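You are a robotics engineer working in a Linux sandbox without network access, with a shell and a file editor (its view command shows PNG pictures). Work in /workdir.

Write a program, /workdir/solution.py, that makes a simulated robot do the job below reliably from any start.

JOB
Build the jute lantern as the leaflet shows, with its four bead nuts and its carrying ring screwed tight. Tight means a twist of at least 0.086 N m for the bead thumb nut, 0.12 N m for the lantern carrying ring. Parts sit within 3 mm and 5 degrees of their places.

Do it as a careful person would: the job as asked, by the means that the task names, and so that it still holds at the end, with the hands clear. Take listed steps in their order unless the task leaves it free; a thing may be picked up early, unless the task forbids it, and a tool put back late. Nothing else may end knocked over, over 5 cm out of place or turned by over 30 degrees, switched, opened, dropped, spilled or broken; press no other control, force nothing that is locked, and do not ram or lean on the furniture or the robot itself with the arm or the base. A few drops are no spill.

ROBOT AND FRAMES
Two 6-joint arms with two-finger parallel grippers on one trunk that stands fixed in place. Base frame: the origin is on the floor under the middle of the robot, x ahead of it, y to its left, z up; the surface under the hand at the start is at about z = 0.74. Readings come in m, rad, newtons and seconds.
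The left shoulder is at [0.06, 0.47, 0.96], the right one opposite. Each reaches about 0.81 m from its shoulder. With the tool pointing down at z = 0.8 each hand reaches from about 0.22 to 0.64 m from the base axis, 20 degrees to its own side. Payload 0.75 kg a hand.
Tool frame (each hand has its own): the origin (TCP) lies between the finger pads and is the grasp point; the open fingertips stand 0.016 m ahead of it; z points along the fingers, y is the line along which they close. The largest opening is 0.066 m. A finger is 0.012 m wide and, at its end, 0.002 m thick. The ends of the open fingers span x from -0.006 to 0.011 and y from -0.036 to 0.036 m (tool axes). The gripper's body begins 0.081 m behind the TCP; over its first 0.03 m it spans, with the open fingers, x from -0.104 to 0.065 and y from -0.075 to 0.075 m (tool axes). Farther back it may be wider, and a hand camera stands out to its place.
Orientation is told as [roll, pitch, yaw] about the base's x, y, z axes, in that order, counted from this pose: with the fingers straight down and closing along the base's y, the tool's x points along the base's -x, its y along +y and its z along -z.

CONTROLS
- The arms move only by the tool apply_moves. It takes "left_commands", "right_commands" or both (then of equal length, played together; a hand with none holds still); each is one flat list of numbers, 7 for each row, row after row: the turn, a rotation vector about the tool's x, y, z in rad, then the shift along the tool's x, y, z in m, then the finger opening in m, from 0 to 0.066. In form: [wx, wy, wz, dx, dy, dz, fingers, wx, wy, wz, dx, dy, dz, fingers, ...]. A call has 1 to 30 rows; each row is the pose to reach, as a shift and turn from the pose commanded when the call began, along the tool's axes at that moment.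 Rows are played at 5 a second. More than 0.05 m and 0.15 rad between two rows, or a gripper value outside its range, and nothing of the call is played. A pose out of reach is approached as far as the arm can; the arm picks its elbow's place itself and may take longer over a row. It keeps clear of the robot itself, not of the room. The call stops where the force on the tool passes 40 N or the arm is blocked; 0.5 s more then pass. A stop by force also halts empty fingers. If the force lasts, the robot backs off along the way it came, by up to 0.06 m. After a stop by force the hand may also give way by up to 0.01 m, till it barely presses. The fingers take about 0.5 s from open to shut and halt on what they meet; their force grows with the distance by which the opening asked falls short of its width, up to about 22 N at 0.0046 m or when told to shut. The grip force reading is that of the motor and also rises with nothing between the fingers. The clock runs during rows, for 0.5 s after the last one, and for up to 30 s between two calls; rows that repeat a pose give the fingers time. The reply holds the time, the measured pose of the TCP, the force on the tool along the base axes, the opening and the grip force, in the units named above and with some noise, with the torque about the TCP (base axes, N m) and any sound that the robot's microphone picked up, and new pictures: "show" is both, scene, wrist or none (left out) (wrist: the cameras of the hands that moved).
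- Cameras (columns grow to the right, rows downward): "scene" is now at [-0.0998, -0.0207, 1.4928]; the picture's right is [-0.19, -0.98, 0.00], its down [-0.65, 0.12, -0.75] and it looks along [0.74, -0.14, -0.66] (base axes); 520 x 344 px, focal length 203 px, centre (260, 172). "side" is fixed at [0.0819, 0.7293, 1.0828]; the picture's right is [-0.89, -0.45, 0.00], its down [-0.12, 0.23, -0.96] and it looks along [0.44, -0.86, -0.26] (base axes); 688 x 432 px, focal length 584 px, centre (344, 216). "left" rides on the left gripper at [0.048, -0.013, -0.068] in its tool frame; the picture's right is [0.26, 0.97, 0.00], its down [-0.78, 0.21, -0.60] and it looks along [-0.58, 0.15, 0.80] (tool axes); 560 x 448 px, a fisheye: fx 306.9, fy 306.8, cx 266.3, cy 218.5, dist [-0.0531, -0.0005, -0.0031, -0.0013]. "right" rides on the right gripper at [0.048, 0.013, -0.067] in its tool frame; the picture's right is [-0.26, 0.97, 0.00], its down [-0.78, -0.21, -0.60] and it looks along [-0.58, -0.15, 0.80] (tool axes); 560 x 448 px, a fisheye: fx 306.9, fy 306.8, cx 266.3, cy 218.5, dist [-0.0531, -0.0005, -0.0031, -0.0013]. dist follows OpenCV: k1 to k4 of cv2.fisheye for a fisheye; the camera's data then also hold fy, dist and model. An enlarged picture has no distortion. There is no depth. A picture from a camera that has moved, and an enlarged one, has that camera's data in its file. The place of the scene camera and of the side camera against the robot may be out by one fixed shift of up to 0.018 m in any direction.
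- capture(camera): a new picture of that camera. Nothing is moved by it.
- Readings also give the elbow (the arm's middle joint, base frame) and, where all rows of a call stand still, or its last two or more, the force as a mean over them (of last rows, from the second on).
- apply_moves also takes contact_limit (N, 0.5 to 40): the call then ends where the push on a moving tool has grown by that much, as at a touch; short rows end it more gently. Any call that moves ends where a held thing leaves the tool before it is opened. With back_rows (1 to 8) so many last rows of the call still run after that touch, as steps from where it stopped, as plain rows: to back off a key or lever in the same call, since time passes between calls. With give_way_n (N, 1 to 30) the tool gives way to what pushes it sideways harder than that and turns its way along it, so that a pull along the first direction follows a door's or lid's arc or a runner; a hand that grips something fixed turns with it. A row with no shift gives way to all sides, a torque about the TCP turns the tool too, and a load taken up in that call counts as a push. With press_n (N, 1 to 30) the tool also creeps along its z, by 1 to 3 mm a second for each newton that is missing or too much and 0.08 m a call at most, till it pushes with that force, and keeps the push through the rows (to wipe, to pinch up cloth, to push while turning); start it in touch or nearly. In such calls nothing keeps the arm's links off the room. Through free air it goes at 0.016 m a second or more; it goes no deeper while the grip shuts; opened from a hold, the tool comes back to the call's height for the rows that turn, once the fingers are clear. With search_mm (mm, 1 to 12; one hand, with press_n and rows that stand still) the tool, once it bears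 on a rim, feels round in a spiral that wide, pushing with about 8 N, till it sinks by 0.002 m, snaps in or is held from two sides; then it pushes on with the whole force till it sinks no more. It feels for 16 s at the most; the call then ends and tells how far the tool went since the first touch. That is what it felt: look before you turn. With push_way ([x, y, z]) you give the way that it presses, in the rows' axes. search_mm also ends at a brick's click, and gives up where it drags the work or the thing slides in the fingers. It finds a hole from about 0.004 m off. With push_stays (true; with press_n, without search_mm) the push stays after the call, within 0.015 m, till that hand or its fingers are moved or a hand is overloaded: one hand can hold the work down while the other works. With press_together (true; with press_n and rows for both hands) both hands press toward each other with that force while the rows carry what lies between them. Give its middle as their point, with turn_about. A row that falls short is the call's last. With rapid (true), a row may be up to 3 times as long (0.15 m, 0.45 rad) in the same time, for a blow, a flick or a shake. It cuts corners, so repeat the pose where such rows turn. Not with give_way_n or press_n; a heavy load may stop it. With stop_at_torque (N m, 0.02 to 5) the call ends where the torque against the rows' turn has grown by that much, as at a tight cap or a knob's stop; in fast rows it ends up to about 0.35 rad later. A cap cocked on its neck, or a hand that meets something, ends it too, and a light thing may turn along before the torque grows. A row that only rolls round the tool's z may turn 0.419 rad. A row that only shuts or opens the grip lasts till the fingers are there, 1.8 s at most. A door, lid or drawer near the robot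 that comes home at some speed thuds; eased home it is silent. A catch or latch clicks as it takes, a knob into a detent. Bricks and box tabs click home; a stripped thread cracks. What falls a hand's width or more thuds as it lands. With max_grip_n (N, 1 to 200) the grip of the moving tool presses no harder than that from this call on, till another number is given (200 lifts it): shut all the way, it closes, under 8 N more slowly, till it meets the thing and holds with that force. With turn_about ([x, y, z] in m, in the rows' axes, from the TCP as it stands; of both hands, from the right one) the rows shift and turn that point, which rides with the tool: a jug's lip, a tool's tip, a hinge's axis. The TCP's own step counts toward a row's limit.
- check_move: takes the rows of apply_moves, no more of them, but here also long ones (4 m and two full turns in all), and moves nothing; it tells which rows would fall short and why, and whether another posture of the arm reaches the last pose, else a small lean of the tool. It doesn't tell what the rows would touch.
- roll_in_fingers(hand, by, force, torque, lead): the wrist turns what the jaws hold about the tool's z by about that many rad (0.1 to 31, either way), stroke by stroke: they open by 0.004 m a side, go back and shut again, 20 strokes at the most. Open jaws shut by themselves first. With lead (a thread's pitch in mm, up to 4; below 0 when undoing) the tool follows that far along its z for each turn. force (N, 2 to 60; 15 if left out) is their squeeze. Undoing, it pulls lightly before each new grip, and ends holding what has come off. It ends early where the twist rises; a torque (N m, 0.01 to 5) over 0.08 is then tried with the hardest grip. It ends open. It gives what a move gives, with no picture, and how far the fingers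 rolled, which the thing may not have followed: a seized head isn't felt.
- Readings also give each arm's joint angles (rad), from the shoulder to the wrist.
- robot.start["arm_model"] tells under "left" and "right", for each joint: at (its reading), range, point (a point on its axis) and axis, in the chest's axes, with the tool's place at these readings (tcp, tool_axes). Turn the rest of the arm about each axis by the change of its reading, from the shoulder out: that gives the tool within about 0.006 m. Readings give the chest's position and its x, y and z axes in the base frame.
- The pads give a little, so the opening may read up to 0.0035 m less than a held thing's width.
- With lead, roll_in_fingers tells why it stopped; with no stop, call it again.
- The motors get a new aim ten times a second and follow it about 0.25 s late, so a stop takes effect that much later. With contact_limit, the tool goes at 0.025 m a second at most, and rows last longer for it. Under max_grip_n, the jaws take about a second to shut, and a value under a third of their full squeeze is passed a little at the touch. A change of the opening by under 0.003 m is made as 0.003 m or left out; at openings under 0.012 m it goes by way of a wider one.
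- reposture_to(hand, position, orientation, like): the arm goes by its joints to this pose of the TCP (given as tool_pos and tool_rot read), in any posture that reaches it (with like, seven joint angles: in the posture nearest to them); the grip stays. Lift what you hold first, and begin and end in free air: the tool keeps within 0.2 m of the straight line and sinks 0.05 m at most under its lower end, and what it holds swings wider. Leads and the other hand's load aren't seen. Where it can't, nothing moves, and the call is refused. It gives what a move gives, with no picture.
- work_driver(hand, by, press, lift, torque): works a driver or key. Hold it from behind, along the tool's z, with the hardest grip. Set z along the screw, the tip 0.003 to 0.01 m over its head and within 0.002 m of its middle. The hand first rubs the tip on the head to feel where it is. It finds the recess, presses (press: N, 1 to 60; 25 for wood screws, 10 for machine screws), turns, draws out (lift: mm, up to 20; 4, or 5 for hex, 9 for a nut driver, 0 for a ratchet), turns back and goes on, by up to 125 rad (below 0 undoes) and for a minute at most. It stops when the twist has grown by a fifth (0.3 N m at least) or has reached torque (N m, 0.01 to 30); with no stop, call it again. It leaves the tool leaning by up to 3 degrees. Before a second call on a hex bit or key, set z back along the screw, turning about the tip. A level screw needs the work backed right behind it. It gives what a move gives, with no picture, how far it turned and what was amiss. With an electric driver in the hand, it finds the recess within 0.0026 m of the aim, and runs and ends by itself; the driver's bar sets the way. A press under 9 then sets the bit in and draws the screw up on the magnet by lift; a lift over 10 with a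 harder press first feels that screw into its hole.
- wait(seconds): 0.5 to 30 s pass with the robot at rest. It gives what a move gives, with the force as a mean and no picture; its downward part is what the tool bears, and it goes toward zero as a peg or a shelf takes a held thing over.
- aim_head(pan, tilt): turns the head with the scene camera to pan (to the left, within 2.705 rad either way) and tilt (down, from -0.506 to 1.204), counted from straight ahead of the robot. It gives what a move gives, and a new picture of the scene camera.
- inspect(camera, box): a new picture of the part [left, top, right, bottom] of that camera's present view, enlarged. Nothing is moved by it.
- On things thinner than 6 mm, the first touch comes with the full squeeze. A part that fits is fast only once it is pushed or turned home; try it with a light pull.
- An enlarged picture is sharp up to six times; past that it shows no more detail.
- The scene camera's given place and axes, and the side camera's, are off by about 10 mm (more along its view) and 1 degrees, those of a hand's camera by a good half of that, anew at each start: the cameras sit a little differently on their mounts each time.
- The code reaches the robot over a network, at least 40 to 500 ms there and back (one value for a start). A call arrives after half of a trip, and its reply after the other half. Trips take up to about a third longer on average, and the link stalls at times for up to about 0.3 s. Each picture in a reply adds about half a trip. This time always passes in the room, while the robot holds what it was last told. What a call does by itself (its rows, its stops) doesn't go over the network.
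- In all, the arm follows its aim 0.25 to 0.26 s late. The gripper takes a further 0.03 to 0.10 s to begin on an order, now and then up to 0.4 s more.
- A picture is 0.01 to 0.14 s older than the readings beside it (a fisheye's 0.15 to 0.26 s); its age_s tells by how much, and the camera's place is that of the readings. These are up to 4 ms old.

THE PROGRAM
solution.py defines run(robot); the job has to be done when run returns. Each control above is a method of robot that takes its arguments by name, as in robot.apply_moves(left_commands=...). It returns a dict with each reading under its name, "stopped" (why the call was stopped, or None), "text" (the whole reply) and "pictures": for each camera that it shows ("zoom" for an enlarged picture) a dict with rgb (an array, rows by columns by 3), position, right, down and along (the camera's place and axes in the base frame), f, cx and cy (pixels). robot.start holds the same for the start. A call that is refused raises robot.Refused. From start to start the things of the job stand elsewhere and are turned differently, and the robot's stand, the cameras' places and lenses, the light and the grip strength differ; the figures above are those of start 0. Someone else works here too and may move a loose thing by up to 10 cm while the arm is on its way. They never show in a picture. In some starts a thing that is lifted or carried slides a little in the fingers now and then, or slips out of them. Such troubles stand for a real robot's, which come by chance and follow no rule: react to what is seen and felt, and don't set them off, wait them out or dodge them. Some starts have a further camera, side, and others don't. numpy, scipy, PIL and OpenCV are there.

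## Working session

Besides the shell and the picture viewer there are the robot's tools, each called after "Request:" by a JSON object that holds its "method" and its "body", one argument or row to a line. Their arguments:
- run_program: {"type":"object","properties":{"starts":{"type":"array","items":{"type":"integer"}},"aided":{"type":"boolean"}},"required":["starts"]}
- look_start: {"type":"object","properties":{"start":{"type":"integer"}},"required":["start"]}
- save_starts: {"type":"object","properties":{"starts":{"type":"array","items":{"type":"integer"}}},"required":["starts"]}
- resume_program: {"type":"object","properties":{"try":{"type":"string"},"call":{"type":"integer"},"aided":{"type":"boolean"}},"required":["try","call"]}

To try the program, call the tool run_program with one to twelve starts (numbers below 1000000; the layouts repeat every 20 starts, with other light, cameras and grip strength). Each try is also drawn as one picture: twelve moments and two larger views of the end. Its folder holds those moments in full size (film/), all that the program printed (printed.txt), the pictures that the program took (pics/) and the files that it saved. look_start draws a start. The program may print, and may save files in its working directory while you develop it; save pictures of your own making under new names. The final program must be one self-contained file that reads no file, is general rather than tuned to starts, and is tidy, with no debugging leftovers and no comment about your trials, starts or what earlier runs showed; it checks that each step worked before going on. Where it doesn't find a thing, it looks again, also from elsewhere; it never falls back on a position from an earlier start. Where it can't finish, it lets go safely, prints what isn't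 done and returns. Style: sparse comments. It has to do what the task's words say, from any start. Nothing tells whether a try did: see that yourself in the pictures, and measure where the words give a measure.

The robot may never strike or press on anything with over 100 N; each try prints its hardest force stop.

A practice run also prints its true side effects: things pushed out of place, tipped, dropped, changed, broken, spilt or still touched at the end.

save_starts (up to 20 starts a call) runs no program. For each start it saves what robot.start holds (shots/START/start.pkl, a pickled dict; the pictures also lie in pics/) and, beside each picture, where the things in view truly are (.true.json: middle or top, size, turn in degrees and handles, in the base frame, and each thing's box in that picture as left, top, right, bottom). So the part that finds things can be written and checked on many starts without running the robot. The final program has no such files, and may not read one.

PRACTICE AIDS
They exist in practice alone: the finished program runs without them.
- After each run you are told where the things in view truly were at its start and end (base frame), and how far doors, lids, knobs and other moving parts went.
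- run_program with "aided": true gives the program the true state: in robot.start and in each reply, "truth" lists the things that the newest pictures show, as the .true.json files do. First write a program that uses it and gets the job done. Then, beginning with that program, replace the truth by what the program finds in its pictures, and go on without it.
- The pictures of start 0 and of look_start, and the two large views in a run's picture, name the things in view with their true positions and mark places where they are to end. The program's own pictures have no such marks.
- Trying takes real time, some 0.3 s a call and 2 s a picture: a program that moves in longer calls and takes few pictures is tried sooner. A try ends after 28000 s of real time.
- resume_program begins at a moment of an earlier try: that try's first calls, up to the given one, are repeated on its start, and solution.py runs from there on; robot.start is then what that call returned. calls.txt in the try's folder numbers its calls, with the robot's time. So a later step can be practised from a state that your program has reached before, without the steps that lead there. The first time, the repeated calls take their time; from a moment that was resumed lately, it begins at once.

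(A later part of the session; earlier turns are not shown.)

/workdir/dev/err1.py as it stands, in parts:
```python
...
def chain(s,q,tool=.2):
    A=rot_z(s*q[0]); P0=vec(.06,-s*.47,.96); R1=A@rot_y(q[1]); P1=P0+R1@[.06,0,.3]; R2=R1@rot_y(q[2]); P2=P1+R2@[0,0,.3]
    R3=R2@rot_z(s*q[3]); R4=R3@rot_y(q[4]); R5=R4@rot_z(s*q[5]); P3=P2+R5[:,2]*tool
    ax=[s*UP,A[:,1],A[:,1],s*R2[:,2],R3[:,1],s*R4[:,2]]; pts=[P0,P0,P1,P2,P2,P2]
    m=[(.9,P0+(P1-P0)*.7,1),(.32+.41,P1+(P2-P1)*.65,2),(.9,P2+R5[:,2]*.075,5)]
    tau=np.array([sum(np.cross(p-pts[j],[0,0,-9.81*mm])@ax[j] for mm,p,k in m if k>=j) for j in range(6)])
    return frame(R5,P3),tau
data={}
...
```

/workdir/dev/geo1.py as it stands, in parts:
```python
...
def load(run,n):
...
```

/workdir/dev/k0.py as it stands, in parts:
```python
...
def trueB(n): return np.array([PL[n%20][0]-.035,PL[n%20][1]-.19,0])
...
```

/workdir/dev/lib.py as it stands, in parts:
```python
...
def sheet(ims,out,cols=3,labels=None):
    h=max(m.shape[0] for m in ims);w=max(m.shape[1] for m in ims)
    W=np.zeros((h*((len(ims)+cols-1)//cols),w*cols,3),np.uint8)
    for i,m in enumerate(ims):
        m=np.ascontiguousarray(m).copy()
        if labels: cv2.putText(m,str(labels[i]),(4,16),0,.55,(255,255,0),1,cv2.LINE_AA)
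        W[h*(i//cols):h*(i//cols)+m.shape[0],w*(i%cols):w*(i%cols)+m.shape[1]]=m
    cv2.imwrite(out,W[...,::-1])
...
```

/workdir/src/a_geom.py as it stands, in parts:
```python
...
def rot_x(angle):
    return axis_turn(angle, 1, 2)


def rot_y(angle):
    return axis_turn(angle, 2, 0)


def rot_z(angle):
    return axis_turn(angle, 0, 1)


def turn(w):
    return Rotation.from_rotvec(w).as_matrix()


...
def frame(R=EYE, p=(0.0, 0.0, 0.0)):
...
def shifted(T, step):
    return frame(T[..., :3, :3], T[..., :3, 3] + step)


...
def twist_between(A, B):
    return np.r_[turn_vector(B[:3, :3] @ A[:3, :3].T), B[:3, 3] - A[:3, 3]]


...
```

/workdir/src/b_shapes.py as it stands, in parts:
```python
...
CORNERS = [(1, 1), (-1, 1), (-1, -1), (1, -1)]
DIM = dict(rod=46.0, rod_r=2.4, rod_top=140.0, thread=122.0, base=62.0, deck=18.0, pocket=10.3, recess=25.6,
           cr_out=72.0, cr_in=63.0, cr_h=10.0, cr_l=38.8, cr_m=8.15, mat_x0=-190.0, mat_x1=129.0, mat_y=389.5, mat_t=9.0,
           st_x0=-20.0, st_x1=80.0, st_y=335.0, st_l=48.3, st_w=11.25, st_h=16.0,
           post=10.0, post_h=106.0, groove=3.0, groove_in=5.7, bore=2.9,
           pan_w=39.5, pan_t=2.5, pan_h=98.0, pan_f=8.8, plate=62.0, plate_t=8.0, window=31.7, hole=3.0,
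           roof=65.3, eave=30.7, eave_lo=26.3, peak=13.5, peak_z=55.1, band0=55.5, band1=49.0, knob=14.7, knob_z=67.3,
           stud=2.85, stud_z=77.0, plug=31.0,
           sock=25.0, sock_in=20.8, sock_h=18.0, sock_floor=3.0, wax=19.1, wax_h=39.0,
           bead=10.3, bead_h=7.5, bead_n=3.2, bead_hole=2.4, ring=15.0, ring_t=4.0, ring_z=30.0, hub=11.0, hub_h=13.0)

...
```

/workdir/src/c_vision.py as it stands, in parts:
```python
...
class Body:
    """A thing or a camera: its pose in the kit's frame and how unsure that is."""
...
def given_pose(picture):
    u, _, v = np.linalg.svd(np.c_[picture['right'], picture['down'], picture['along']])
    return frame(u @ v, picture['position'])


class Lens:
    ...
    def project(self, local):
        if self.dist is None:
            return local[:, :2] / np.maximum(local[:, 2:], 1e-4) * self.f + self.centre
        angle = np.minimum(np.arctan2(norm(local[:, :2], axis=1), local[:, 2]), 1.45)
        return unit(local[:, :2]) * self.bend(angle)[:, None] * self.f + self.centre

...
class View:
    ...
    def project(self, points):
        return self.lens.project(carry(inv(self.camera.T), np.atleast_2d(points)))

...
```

View /tmp/a.png

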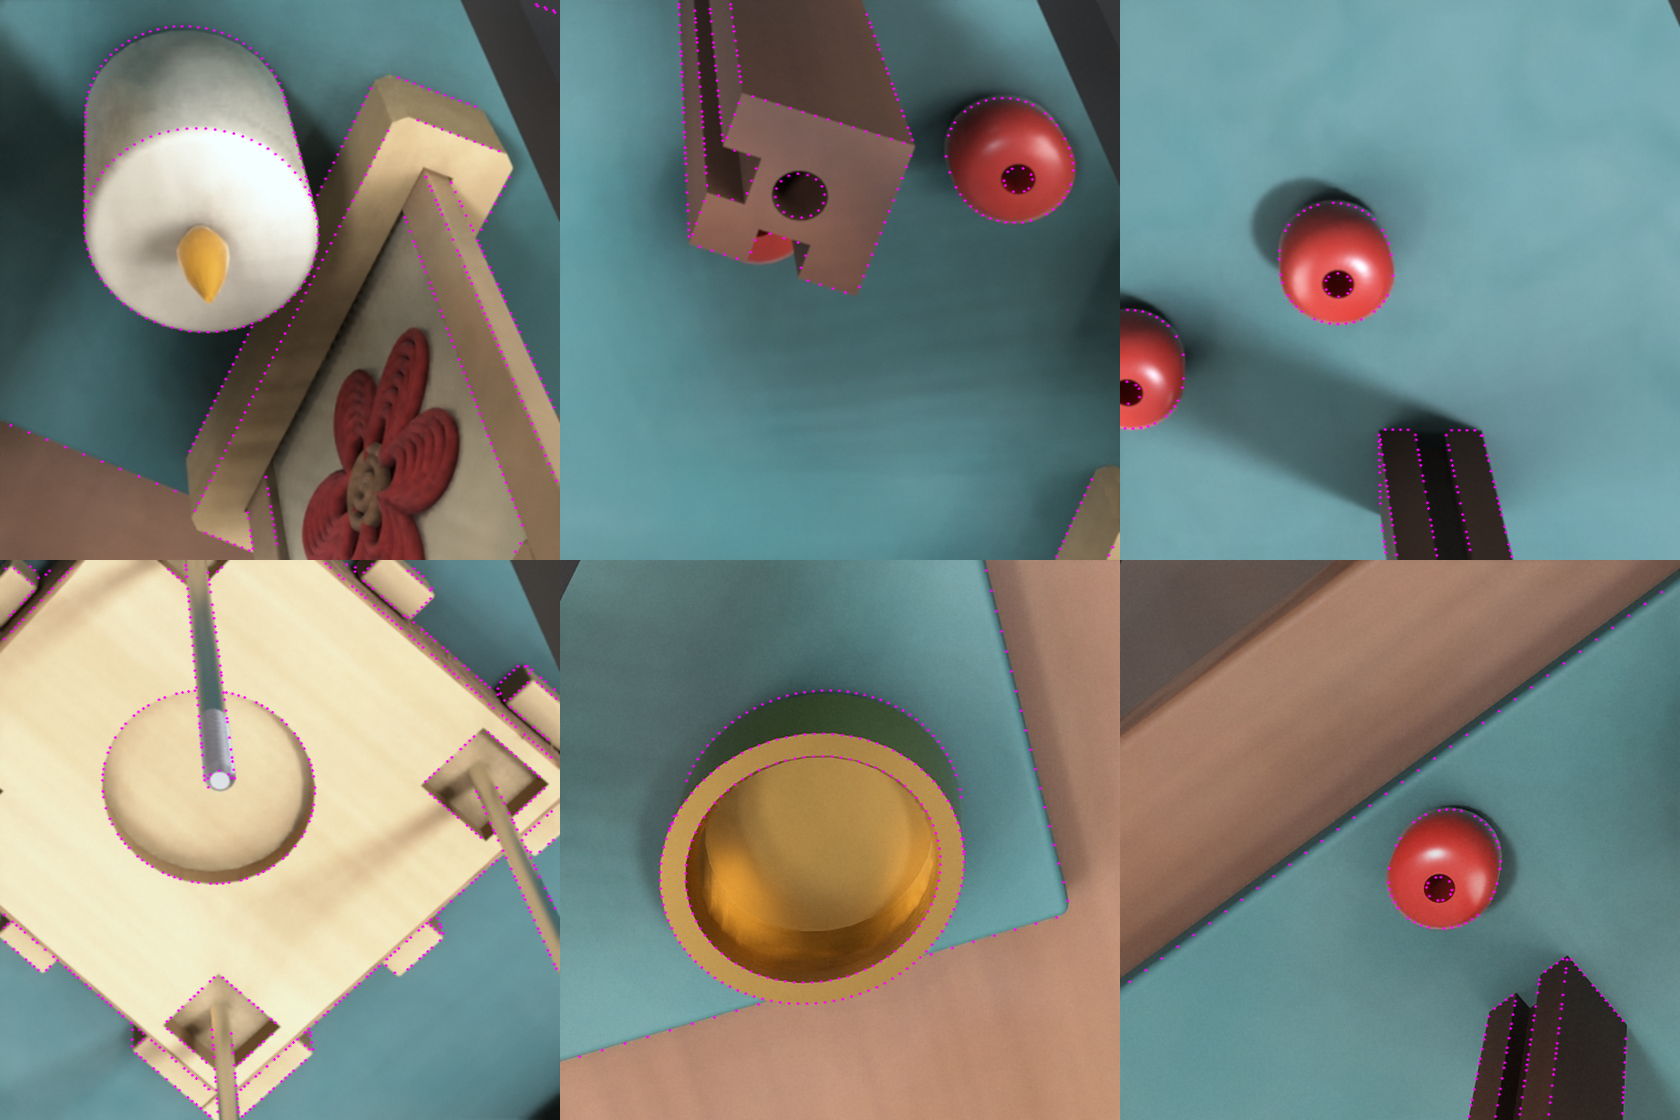

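```bash
cd /workdir; python - <<'E'
s=open('src/b_shapes.py').read()
for a,b in [("rod_r=2.4, rod_top=140.0","rod_r=2.35, rod_top=141.0"),("base=62.0","base=61.8"),("cr_l=38.8, cr_m=8.15","cr_l=39.0, cr_m=8.0"),("st_l=48.3, st_w=11.25","st_l=48.0, st_w=11.1"),("plate=62.0","plate=61.9"),("window=31.7","window=31.6"),("roof=65.3, eave=30.7","roof=65.6, eave=30.0"),("peak_z=55.1","peak_z=55.5"),("knob=14.7, knob_z=67.3","knob=15.0, knob_z=67.0"),("stud=2.85","stud=2.9"),("sock_in=20.8","sock_in=21.0"),("wax=19.1","wax=19.0"),("bead=10.3","bead=10.4"),("bead_n=3.2","bead_n=3.5"),("bead_hole=2.4","bead_hole=2.5")]:
    assert a in s,a; s=s.replace(a,b)
open('src/b_shapes.py','w').write(s)
E
cat > dev/err3.py <<'E'
exec(open('/workdir/dev/err1.py').read().split("data={}")[0])
sys.path.insert(0,'/workdir/dev'); import k0
U=np.r_[[DEG]*3,[MM]*3]
Cs=pickle.load(open('/workdir/dev/geo4.pkl','rb'))[2]; data={}
for (run,n),C in zip((('006_start30',30),('006_start38',38)),Cs):
    L=pickle.load(open(f'/workdir/runs/{run}/log.pkl','rb')); i=0; prev={}; dirn={}
    for tag,e in L:
        for h in('left','right'):
            q=k0.ik(h,*e['cmd'][h])
            if h in prev and np.abs(q-prev[h]).max()>.01: dirn[h]=np.sign(q-prev[h])
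            prev[h]=q
        for c,p in e['pics'].items():
            if c!='zoom':
                T=shifted(C[i],trueB(n)); i+=1
                if c!='scene':
                    s=1 if c=='right' else -1; q=k0.ik(c,*e['meas'][c])
                    data.setdefault((n,c),[]).append((s,q,inv(frame(e['meas'][c][1],e['meas'][c][0]))@given_pose(p),chain(s,q)[1],dirn[c],T))
names=dict(off=(6,2),mr=(3,1),mt=(3,6),br=(3,.1),bt=(3,3),flex=(6,1),gain=(6,1),len=(4,2),dirn=(6,.3),cos=(6,1),sgn=(6,.5),tw=(4,.3),foc=(1,1))
def model(s,q,M,tau,dirn,P):
    dq=P['off']*DEG+P['flex']*DEG*tau/[1,8,3,.3,.4,1]+P['gain']*DEG*(q-[.6,.6,1.3,0,1,0])+P['dirn']*DEG*dirn+P['cos']*DEG*np.cos(q)+P['sgn']*DEG*np.tanh(tau/.03)
    q=q+dq; l=P['len']*MM; t=P['tw']*DEG
    A=rot_z(s*q[0])@rot_x(t[0]); P0=vec(.06,-s*.47,.96); R1=A@rot_y(q[1]); P1=P0+R1@[.06,0,.3+l[0]]; R2=R1@rot_y(q[2])@rot_x(t[1]); P2=P1+R2@[0,l[2],.3+l[1]]
    R5=R2@rot_z(s*q[3])@rot_x(t[2])@rot_y(q[4])@rot_x(t[3])@rot_z(s*q[5])
    return frame(turn(P['br']*DEG),P['bt']*MM)@frame(R5,P2+R5[:,2]*.2)@M@frame(turn(P['mr']*DEG),P['mt']*MM)
if __name__=='__main__':
 for use in(['off','mr','mt','br','bt'],['flex'],['gain'],['len'],['dirn'],['sgn'],['tw'],['dirn','flex','sgn']):
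  use=list(dict.fromkeys(['off','mr','mt','br','bt']+use)); print(use)
  for key,R in data.items():
    Mn=np.mean([r[2] for r in R],0)
    def un(x):
        P={k:np.zeros(n) for k,(n,s) in names.items()}; i=0
        for k in use: P[k]=x[i:i+names[k][0]]*names[k][1]; i+=names[k][0]
        return P
    def res(x,raw=False):
        P=un(x); out=np.array([twist_between(model(*r[:2],Mn,*r[3:5],P),r[5])/U for r in R])
        return out if raw else np.r_[(out/[.1,.1,.1,.4,.4,.4]).ravel(),x]
    x=least_squares(res,np.zeros(sum(names[k][0] for k in use)),loss='soft_l1').x
    print(key,'mad',np.median(np.abs(res(x,True)),0)*1.48,*[f'{k} {un(x)[k]}' for k in (use[5:] or use)])
E
python dev/err3.py
```

```text
['off', 'mr', 'mt', 'br', 'bt']
(30, 'right') mad [0.06 0.08 0.04 0.31 0.32 0.23] off [ 0.46  0.   -0.09 -1.42 -0.76 -0.14] mr [-0.03 -0.3  -0.43] mt [  6.09   1.12 -12.51] br [-0.1   0.07 -0.02] bt [-4.06 -0.44 -1.71]
(30, 'left') mad [0.05 0.06 0.07 0.22 0.19 0.35] off [-0.91  0.11 -0.63  2.97  1.9   0.91] mr [ 0.31 -0.17 -0.26] mt [-5.97 -0.99  3.82] br [-0.16  0.24 -0.  ] bt [0.54 0.33 1.23]
(38, 'right') mad [0.06 0.07 0.06 0.32 0.21 0.23] off [-0.55  0.82  0.19  1.71  0.1  -0.51] mr [0.68 0.13 0.02] mt [-3.13  6.67  3.76] br [-0.01 -0.87  0.02] bt [15.49 -1.87 -1.73]
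(38, 'left') mad [0.06 0.06 0.04 0.25 0.24 0.18] off [-0.54 -0.07 -0.25  1.81 -0.55 -0.03] mr [-0.33  0.17  0.19] mt [-2.09  2.14  5.74] br [-0.09  0.21  0.03] bt [-6.2   0.04  0.55]
['off', 'mr', 'mt', 'br', 'bt', 'flex']
(30, 'right') mad [0.05 0.08 0.05 0.25 0.34 0.22] flex [ 0.    0.05 -0.1  -0.07 -0.15  0.  ]
(30, 'left') mad [0.06 0.06 0.06 0.24 0.19 0.33] flex [-0.   -0.05 -0.17 -0.05 -0.08  0.  ]
(38, 'right') mad [0.06 0.07 0.06 0.3  0.19 0.28] flex [ 0.   -0.08  0.13 -0.08 -0.17  0.  ]
(38, 'left') mad [0.03 0.05 0.04 0.26 0.24 0.19] flex [ 0.   -0.   -0.18 -0.2  -0.24  0.  ]
['off', 'mr', 'mt', 'br', 'bt', 'gain']
(30, 'right') mad [0.05 0.09 0.05 0.33 0.32 0.22] gain [0.02 0.09 0.07 0.02 0.1  0.01]
(30, 'left') mad [0.05 0.05 0.06 0.22 0.2  0.32] gain [-0.06  0.    0.08  0.06  0.05 -0.  ]
(38, 'right') mad [0.06 0.07 0.06 0.29 0.21 0.29] gain [ 0.05 -0.12 -0.09  0.02  0.06 -0.  ]
(38, 'left') mad [0.06 0.05 0.04 0.23 0.22 0.2 ] gain [-0.05  0.06  0.08  0.25  0.08 -0.  ]
['off', 'mr', 'mt', 'br', 'bt', 'len']
(30, 'right') mad [0.06 0.08 0.04 0.32 0.37 0.23] len [0.17 0.29 0.67 0.  ]
(30, 'left') mad [0.05 0.06 0.07 0.23 0.2  0.35] len [0.08 0.03 0.58 0.  ]
(38, 'right') mad [0.06 0.07 0.06 0.33 0.22 0.27] len [-0.71  0.12  0.27  0.  ]
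(38, 'left') mad [0.06 0.06 0.04 0.24 0.21 0.19] len [ 0.2  -0.22  0.36  0.  ]
['off', 'mr', 'mt', 'br', 'bt', 'dirn']
(30, 'right') mad [0.06 0.07 0.04 0.28 0.33 0.23] dirn [ 0.    0.02  0.02  0.    0.02 -0.  ]
(30, 'left') mad [0.05 0.06 0.05 0.24 0.2  0.25] dirn [-0.   -0.01 -0.    0.01  0.01 -0.02]
(38, 'right') mad [0.06 0.06 0.05 0.32 0.21 0.18] dirn [0.   0.02 0.02 0.   0.01 0.01]
(38, 'left') mad [0.06 0.05 0.04 0.25 0.24 0.15] dirn [ 0.    0.01  0.01 -0.   -0.    0.01]
['off', 'mr', 'mt', 'br', 'bt', 'sgn']
(30, 'right') mad [0.05 0.09 0.04 0.27 0.33 0.22] sgn [ 0.   -0.   -0.01  0.02 -0.01  0.  ]
(30, 'left') mad [0.05 0.06 0.06 0.23 0.19 0.34] sgn [-0.    0.01 -0.04  0.04  0.02  0.  ]
(38, 'right') mad [0.06 0.07 0.05 0.33 0.21 0.24] sgn [-0.    0.05  0.01  0.01 -0.01  0.  ]
(38, 'left') mad [0.06 0.05 0.04 0.23 0.25 0.17] sgn [ 0.   -0.   -0.01  0.02  0.05  0.  ]
['off', 'mr', 'mt', 'br', 'bt', 'tw']
(30, 'right') mad [0.06 0.06 0.05 0.3  0.3  0.21] tw [-0.17  0.02 -0.04 -0.17]
(30, 'left') mad [0.04 0.07 0.06 0.24 0.23 0.36] tw [-0.12 -0.12  0.13  0.02]
(38, 'right') mad [0.06 0.06 0.05 0.39 0.19 0.28] tw [-0.1  -0.02 -0.01  0.  ]
(38, 'left') mad [0.05 0.06 0.04 0.23 0.22 0.21] tw [ 0.01 -0.07 -0.01  0.12]
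['off', 'mr', 'mt', 'br', 'bt', 'dirn', 'flex', 'sgn']
(30, 'right') mad [0.04 0.08 0.05 0.28 0.34 0.24] dirn [ 0.    0.02  0.02 -0.    0.01 -0.  ] flex [-0.    0.04 -0.1  -0.08 -0.12  0.  ] sgn [-0.   -0.    0.    0.02  0.01  0.  ]
(30, 'left') mad [0.05 0.05 0.05 0.24 0.22 0.26] dirn [-0.   -0.01 -0.01  0.01  0.   -0.02] flex [-0.   -0.06 -0.13 -0.1  -0.05 -0.  ] sgn [ 0.    0.01 -0.03  0.06  0.01  0.  ]
(38, 'right') mad [0.06 0.06 0.05 0.28 0.15 0.21] dirn [ 0.    0.03  0.02  0.01 -0.01  0.01] flex [ 0.   -0.1   0.14 -0.11 -0.17  0.  ] sgn [-0.    0.05 -0.    0.03 -0.    0.  ]
(38, 'left') mad [0.03 0.05 0.05 0.23 0.24 0.15] dirn [ 0.    0.01  0.01 -0.01 -0.    0.01] flex [-0.    0.01 -0.19 -0.23 -0.21 -0.  ] sgn [-0.   -0.   -0.    0.04  0.05  0.  ]
```

```bash
cd /workdir
ls runs/007_start20/film | head -20; cat > dev/leaf.py <<'E'
exec(open('/workdir/dev/lib.py').read())
ims=[]
for n in range(20):
    st=pickle.load(open(f'shots/{n}/start.pkl','rb')); p=st['pictures']['scene']; v=View(p,Body('s',shifted(given_pose(p),-trueB(n))))
    X,Y=np.meshgrid(np.arange(.6,-.42,-.004),np.arange(.75,-.75,-.004),indexing='ij'); uv=v.project(np.c_[X.ravel(),Y.ravel(),np.full(X.size,-.009)]).reshape(*X.shape,2).astype(np.float32)
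    im=cv2.remap(p['rgb'],uv,None,cv2.INTER_LINEAR); cv2.rectangle(im,(int((.75-.39)/.004),int(.47/.004)),(int(1.14/.004),int(.79/.004)),(255,0,255)); ims.append(im)
sheet(ims,'/tmp/a.png',5,list(range(20)))
E
python dev/leaf.py
```

```text
00_0s.png
01_21s.png
02_31s.png
03_47s.png
04_58s.png
05_73s.png
06_88s.png
07_112s.png
08_131s.png
09_157s.png
10_177s.png
11_203s.png
```

View /tmp/a.png

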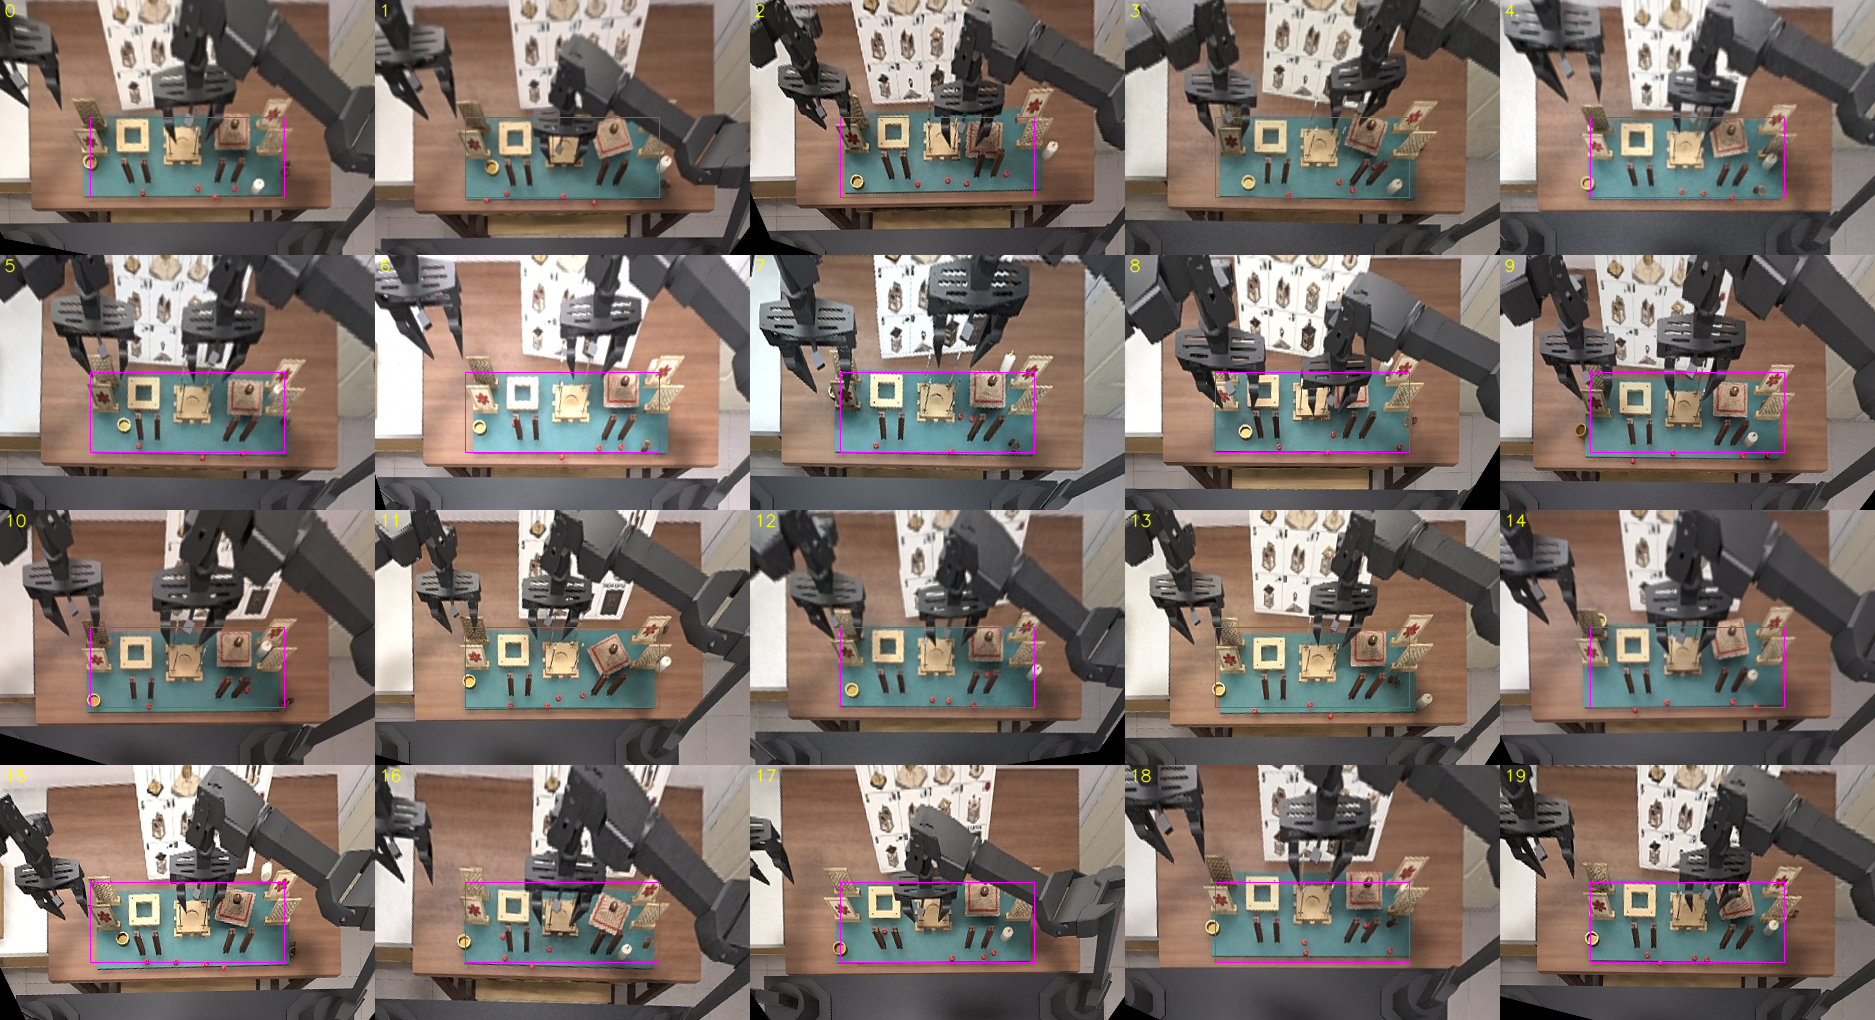

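View /workdir/runs/007_start20/film.png

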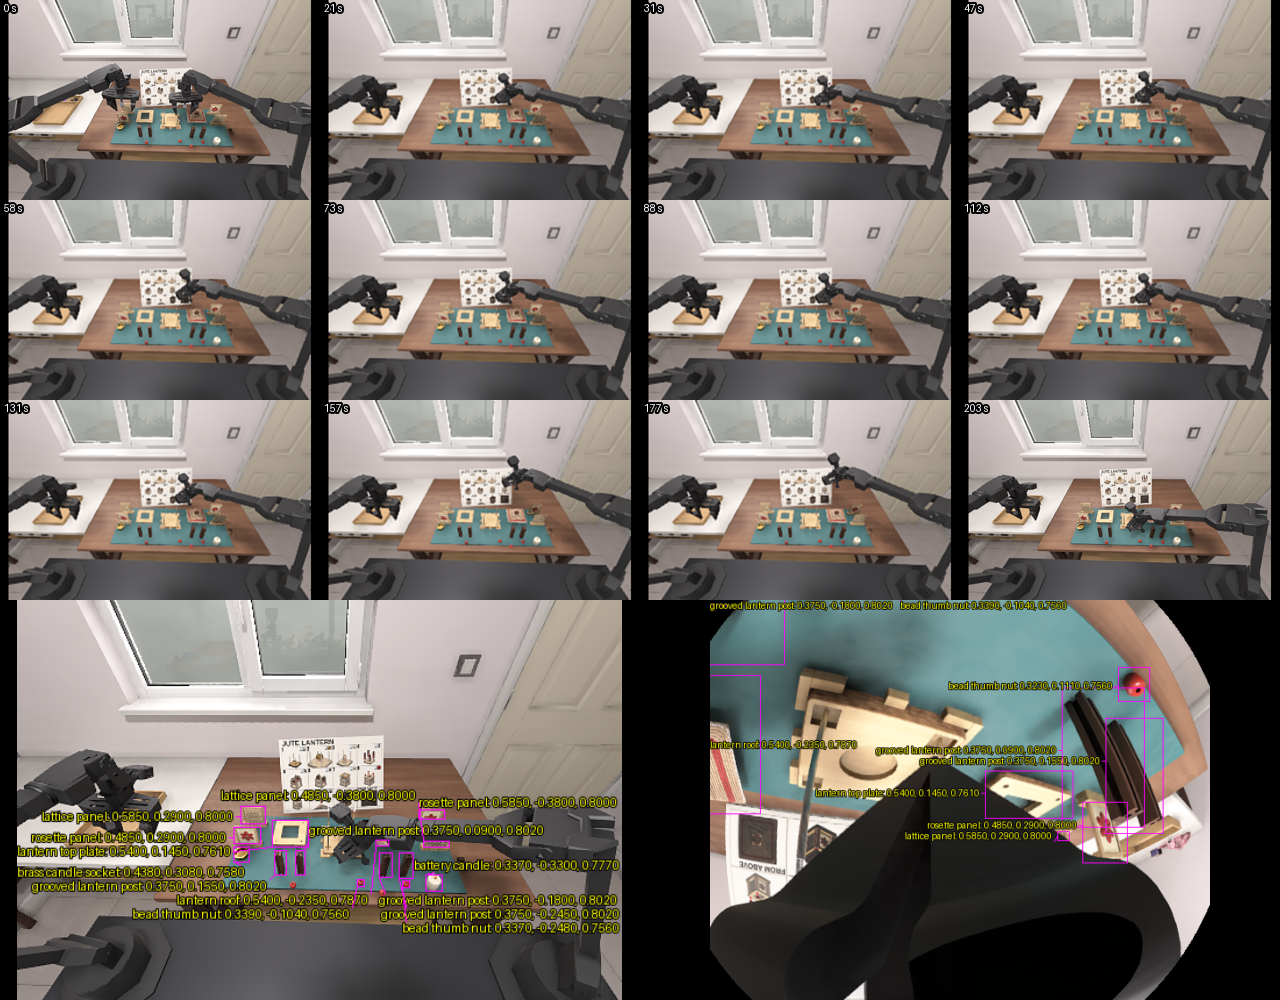

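```bash
cd /workdir; ls; ls src dev runs; wc -l src/* dev/*.py
```

```text
dev
pics
runs
shots
solution.py
src
start0
tools
dev:
__pycache__
bundle.py
err1.py
err2.py
err3.py
fing.py
fr.py
fr2.py
fr3.py
geo1.py
geo2.pkl
geo2.py
geo3.pkl
geo3.py
geo4.pkl
geo4.py
k0.py
leaf.py
lib.py

runs:
002_start0
003_start0
004_start0
004_start1
004_start2
005_start0
005_start10
005_start17
005_start4
006_start20
006_start21
006_start30
006_start38
007_start20
007_start21

src:
a_geom.py
b_shapes.py
c_vision.py
  120 src/a_geom.py
  269 src/b_shapes.py
  260 src/c_vision.py
   50 dev/bundle.py
   38 dev/err1.py
   28 dev/err2.py
   38 dev/err3.py
   43 dev/fing.py
   14 dev/fr.py
   28 dev/fr2.py
   17 dev/fr3.py
   36 dev/geo1.py
   15 dev/geo2.py
   17 dev/geo3.py
   14 dev/geo4.py
   72 dev/k0.py
    7 dev/leaf.py
   24 dev/lib.py
 1090 total
```

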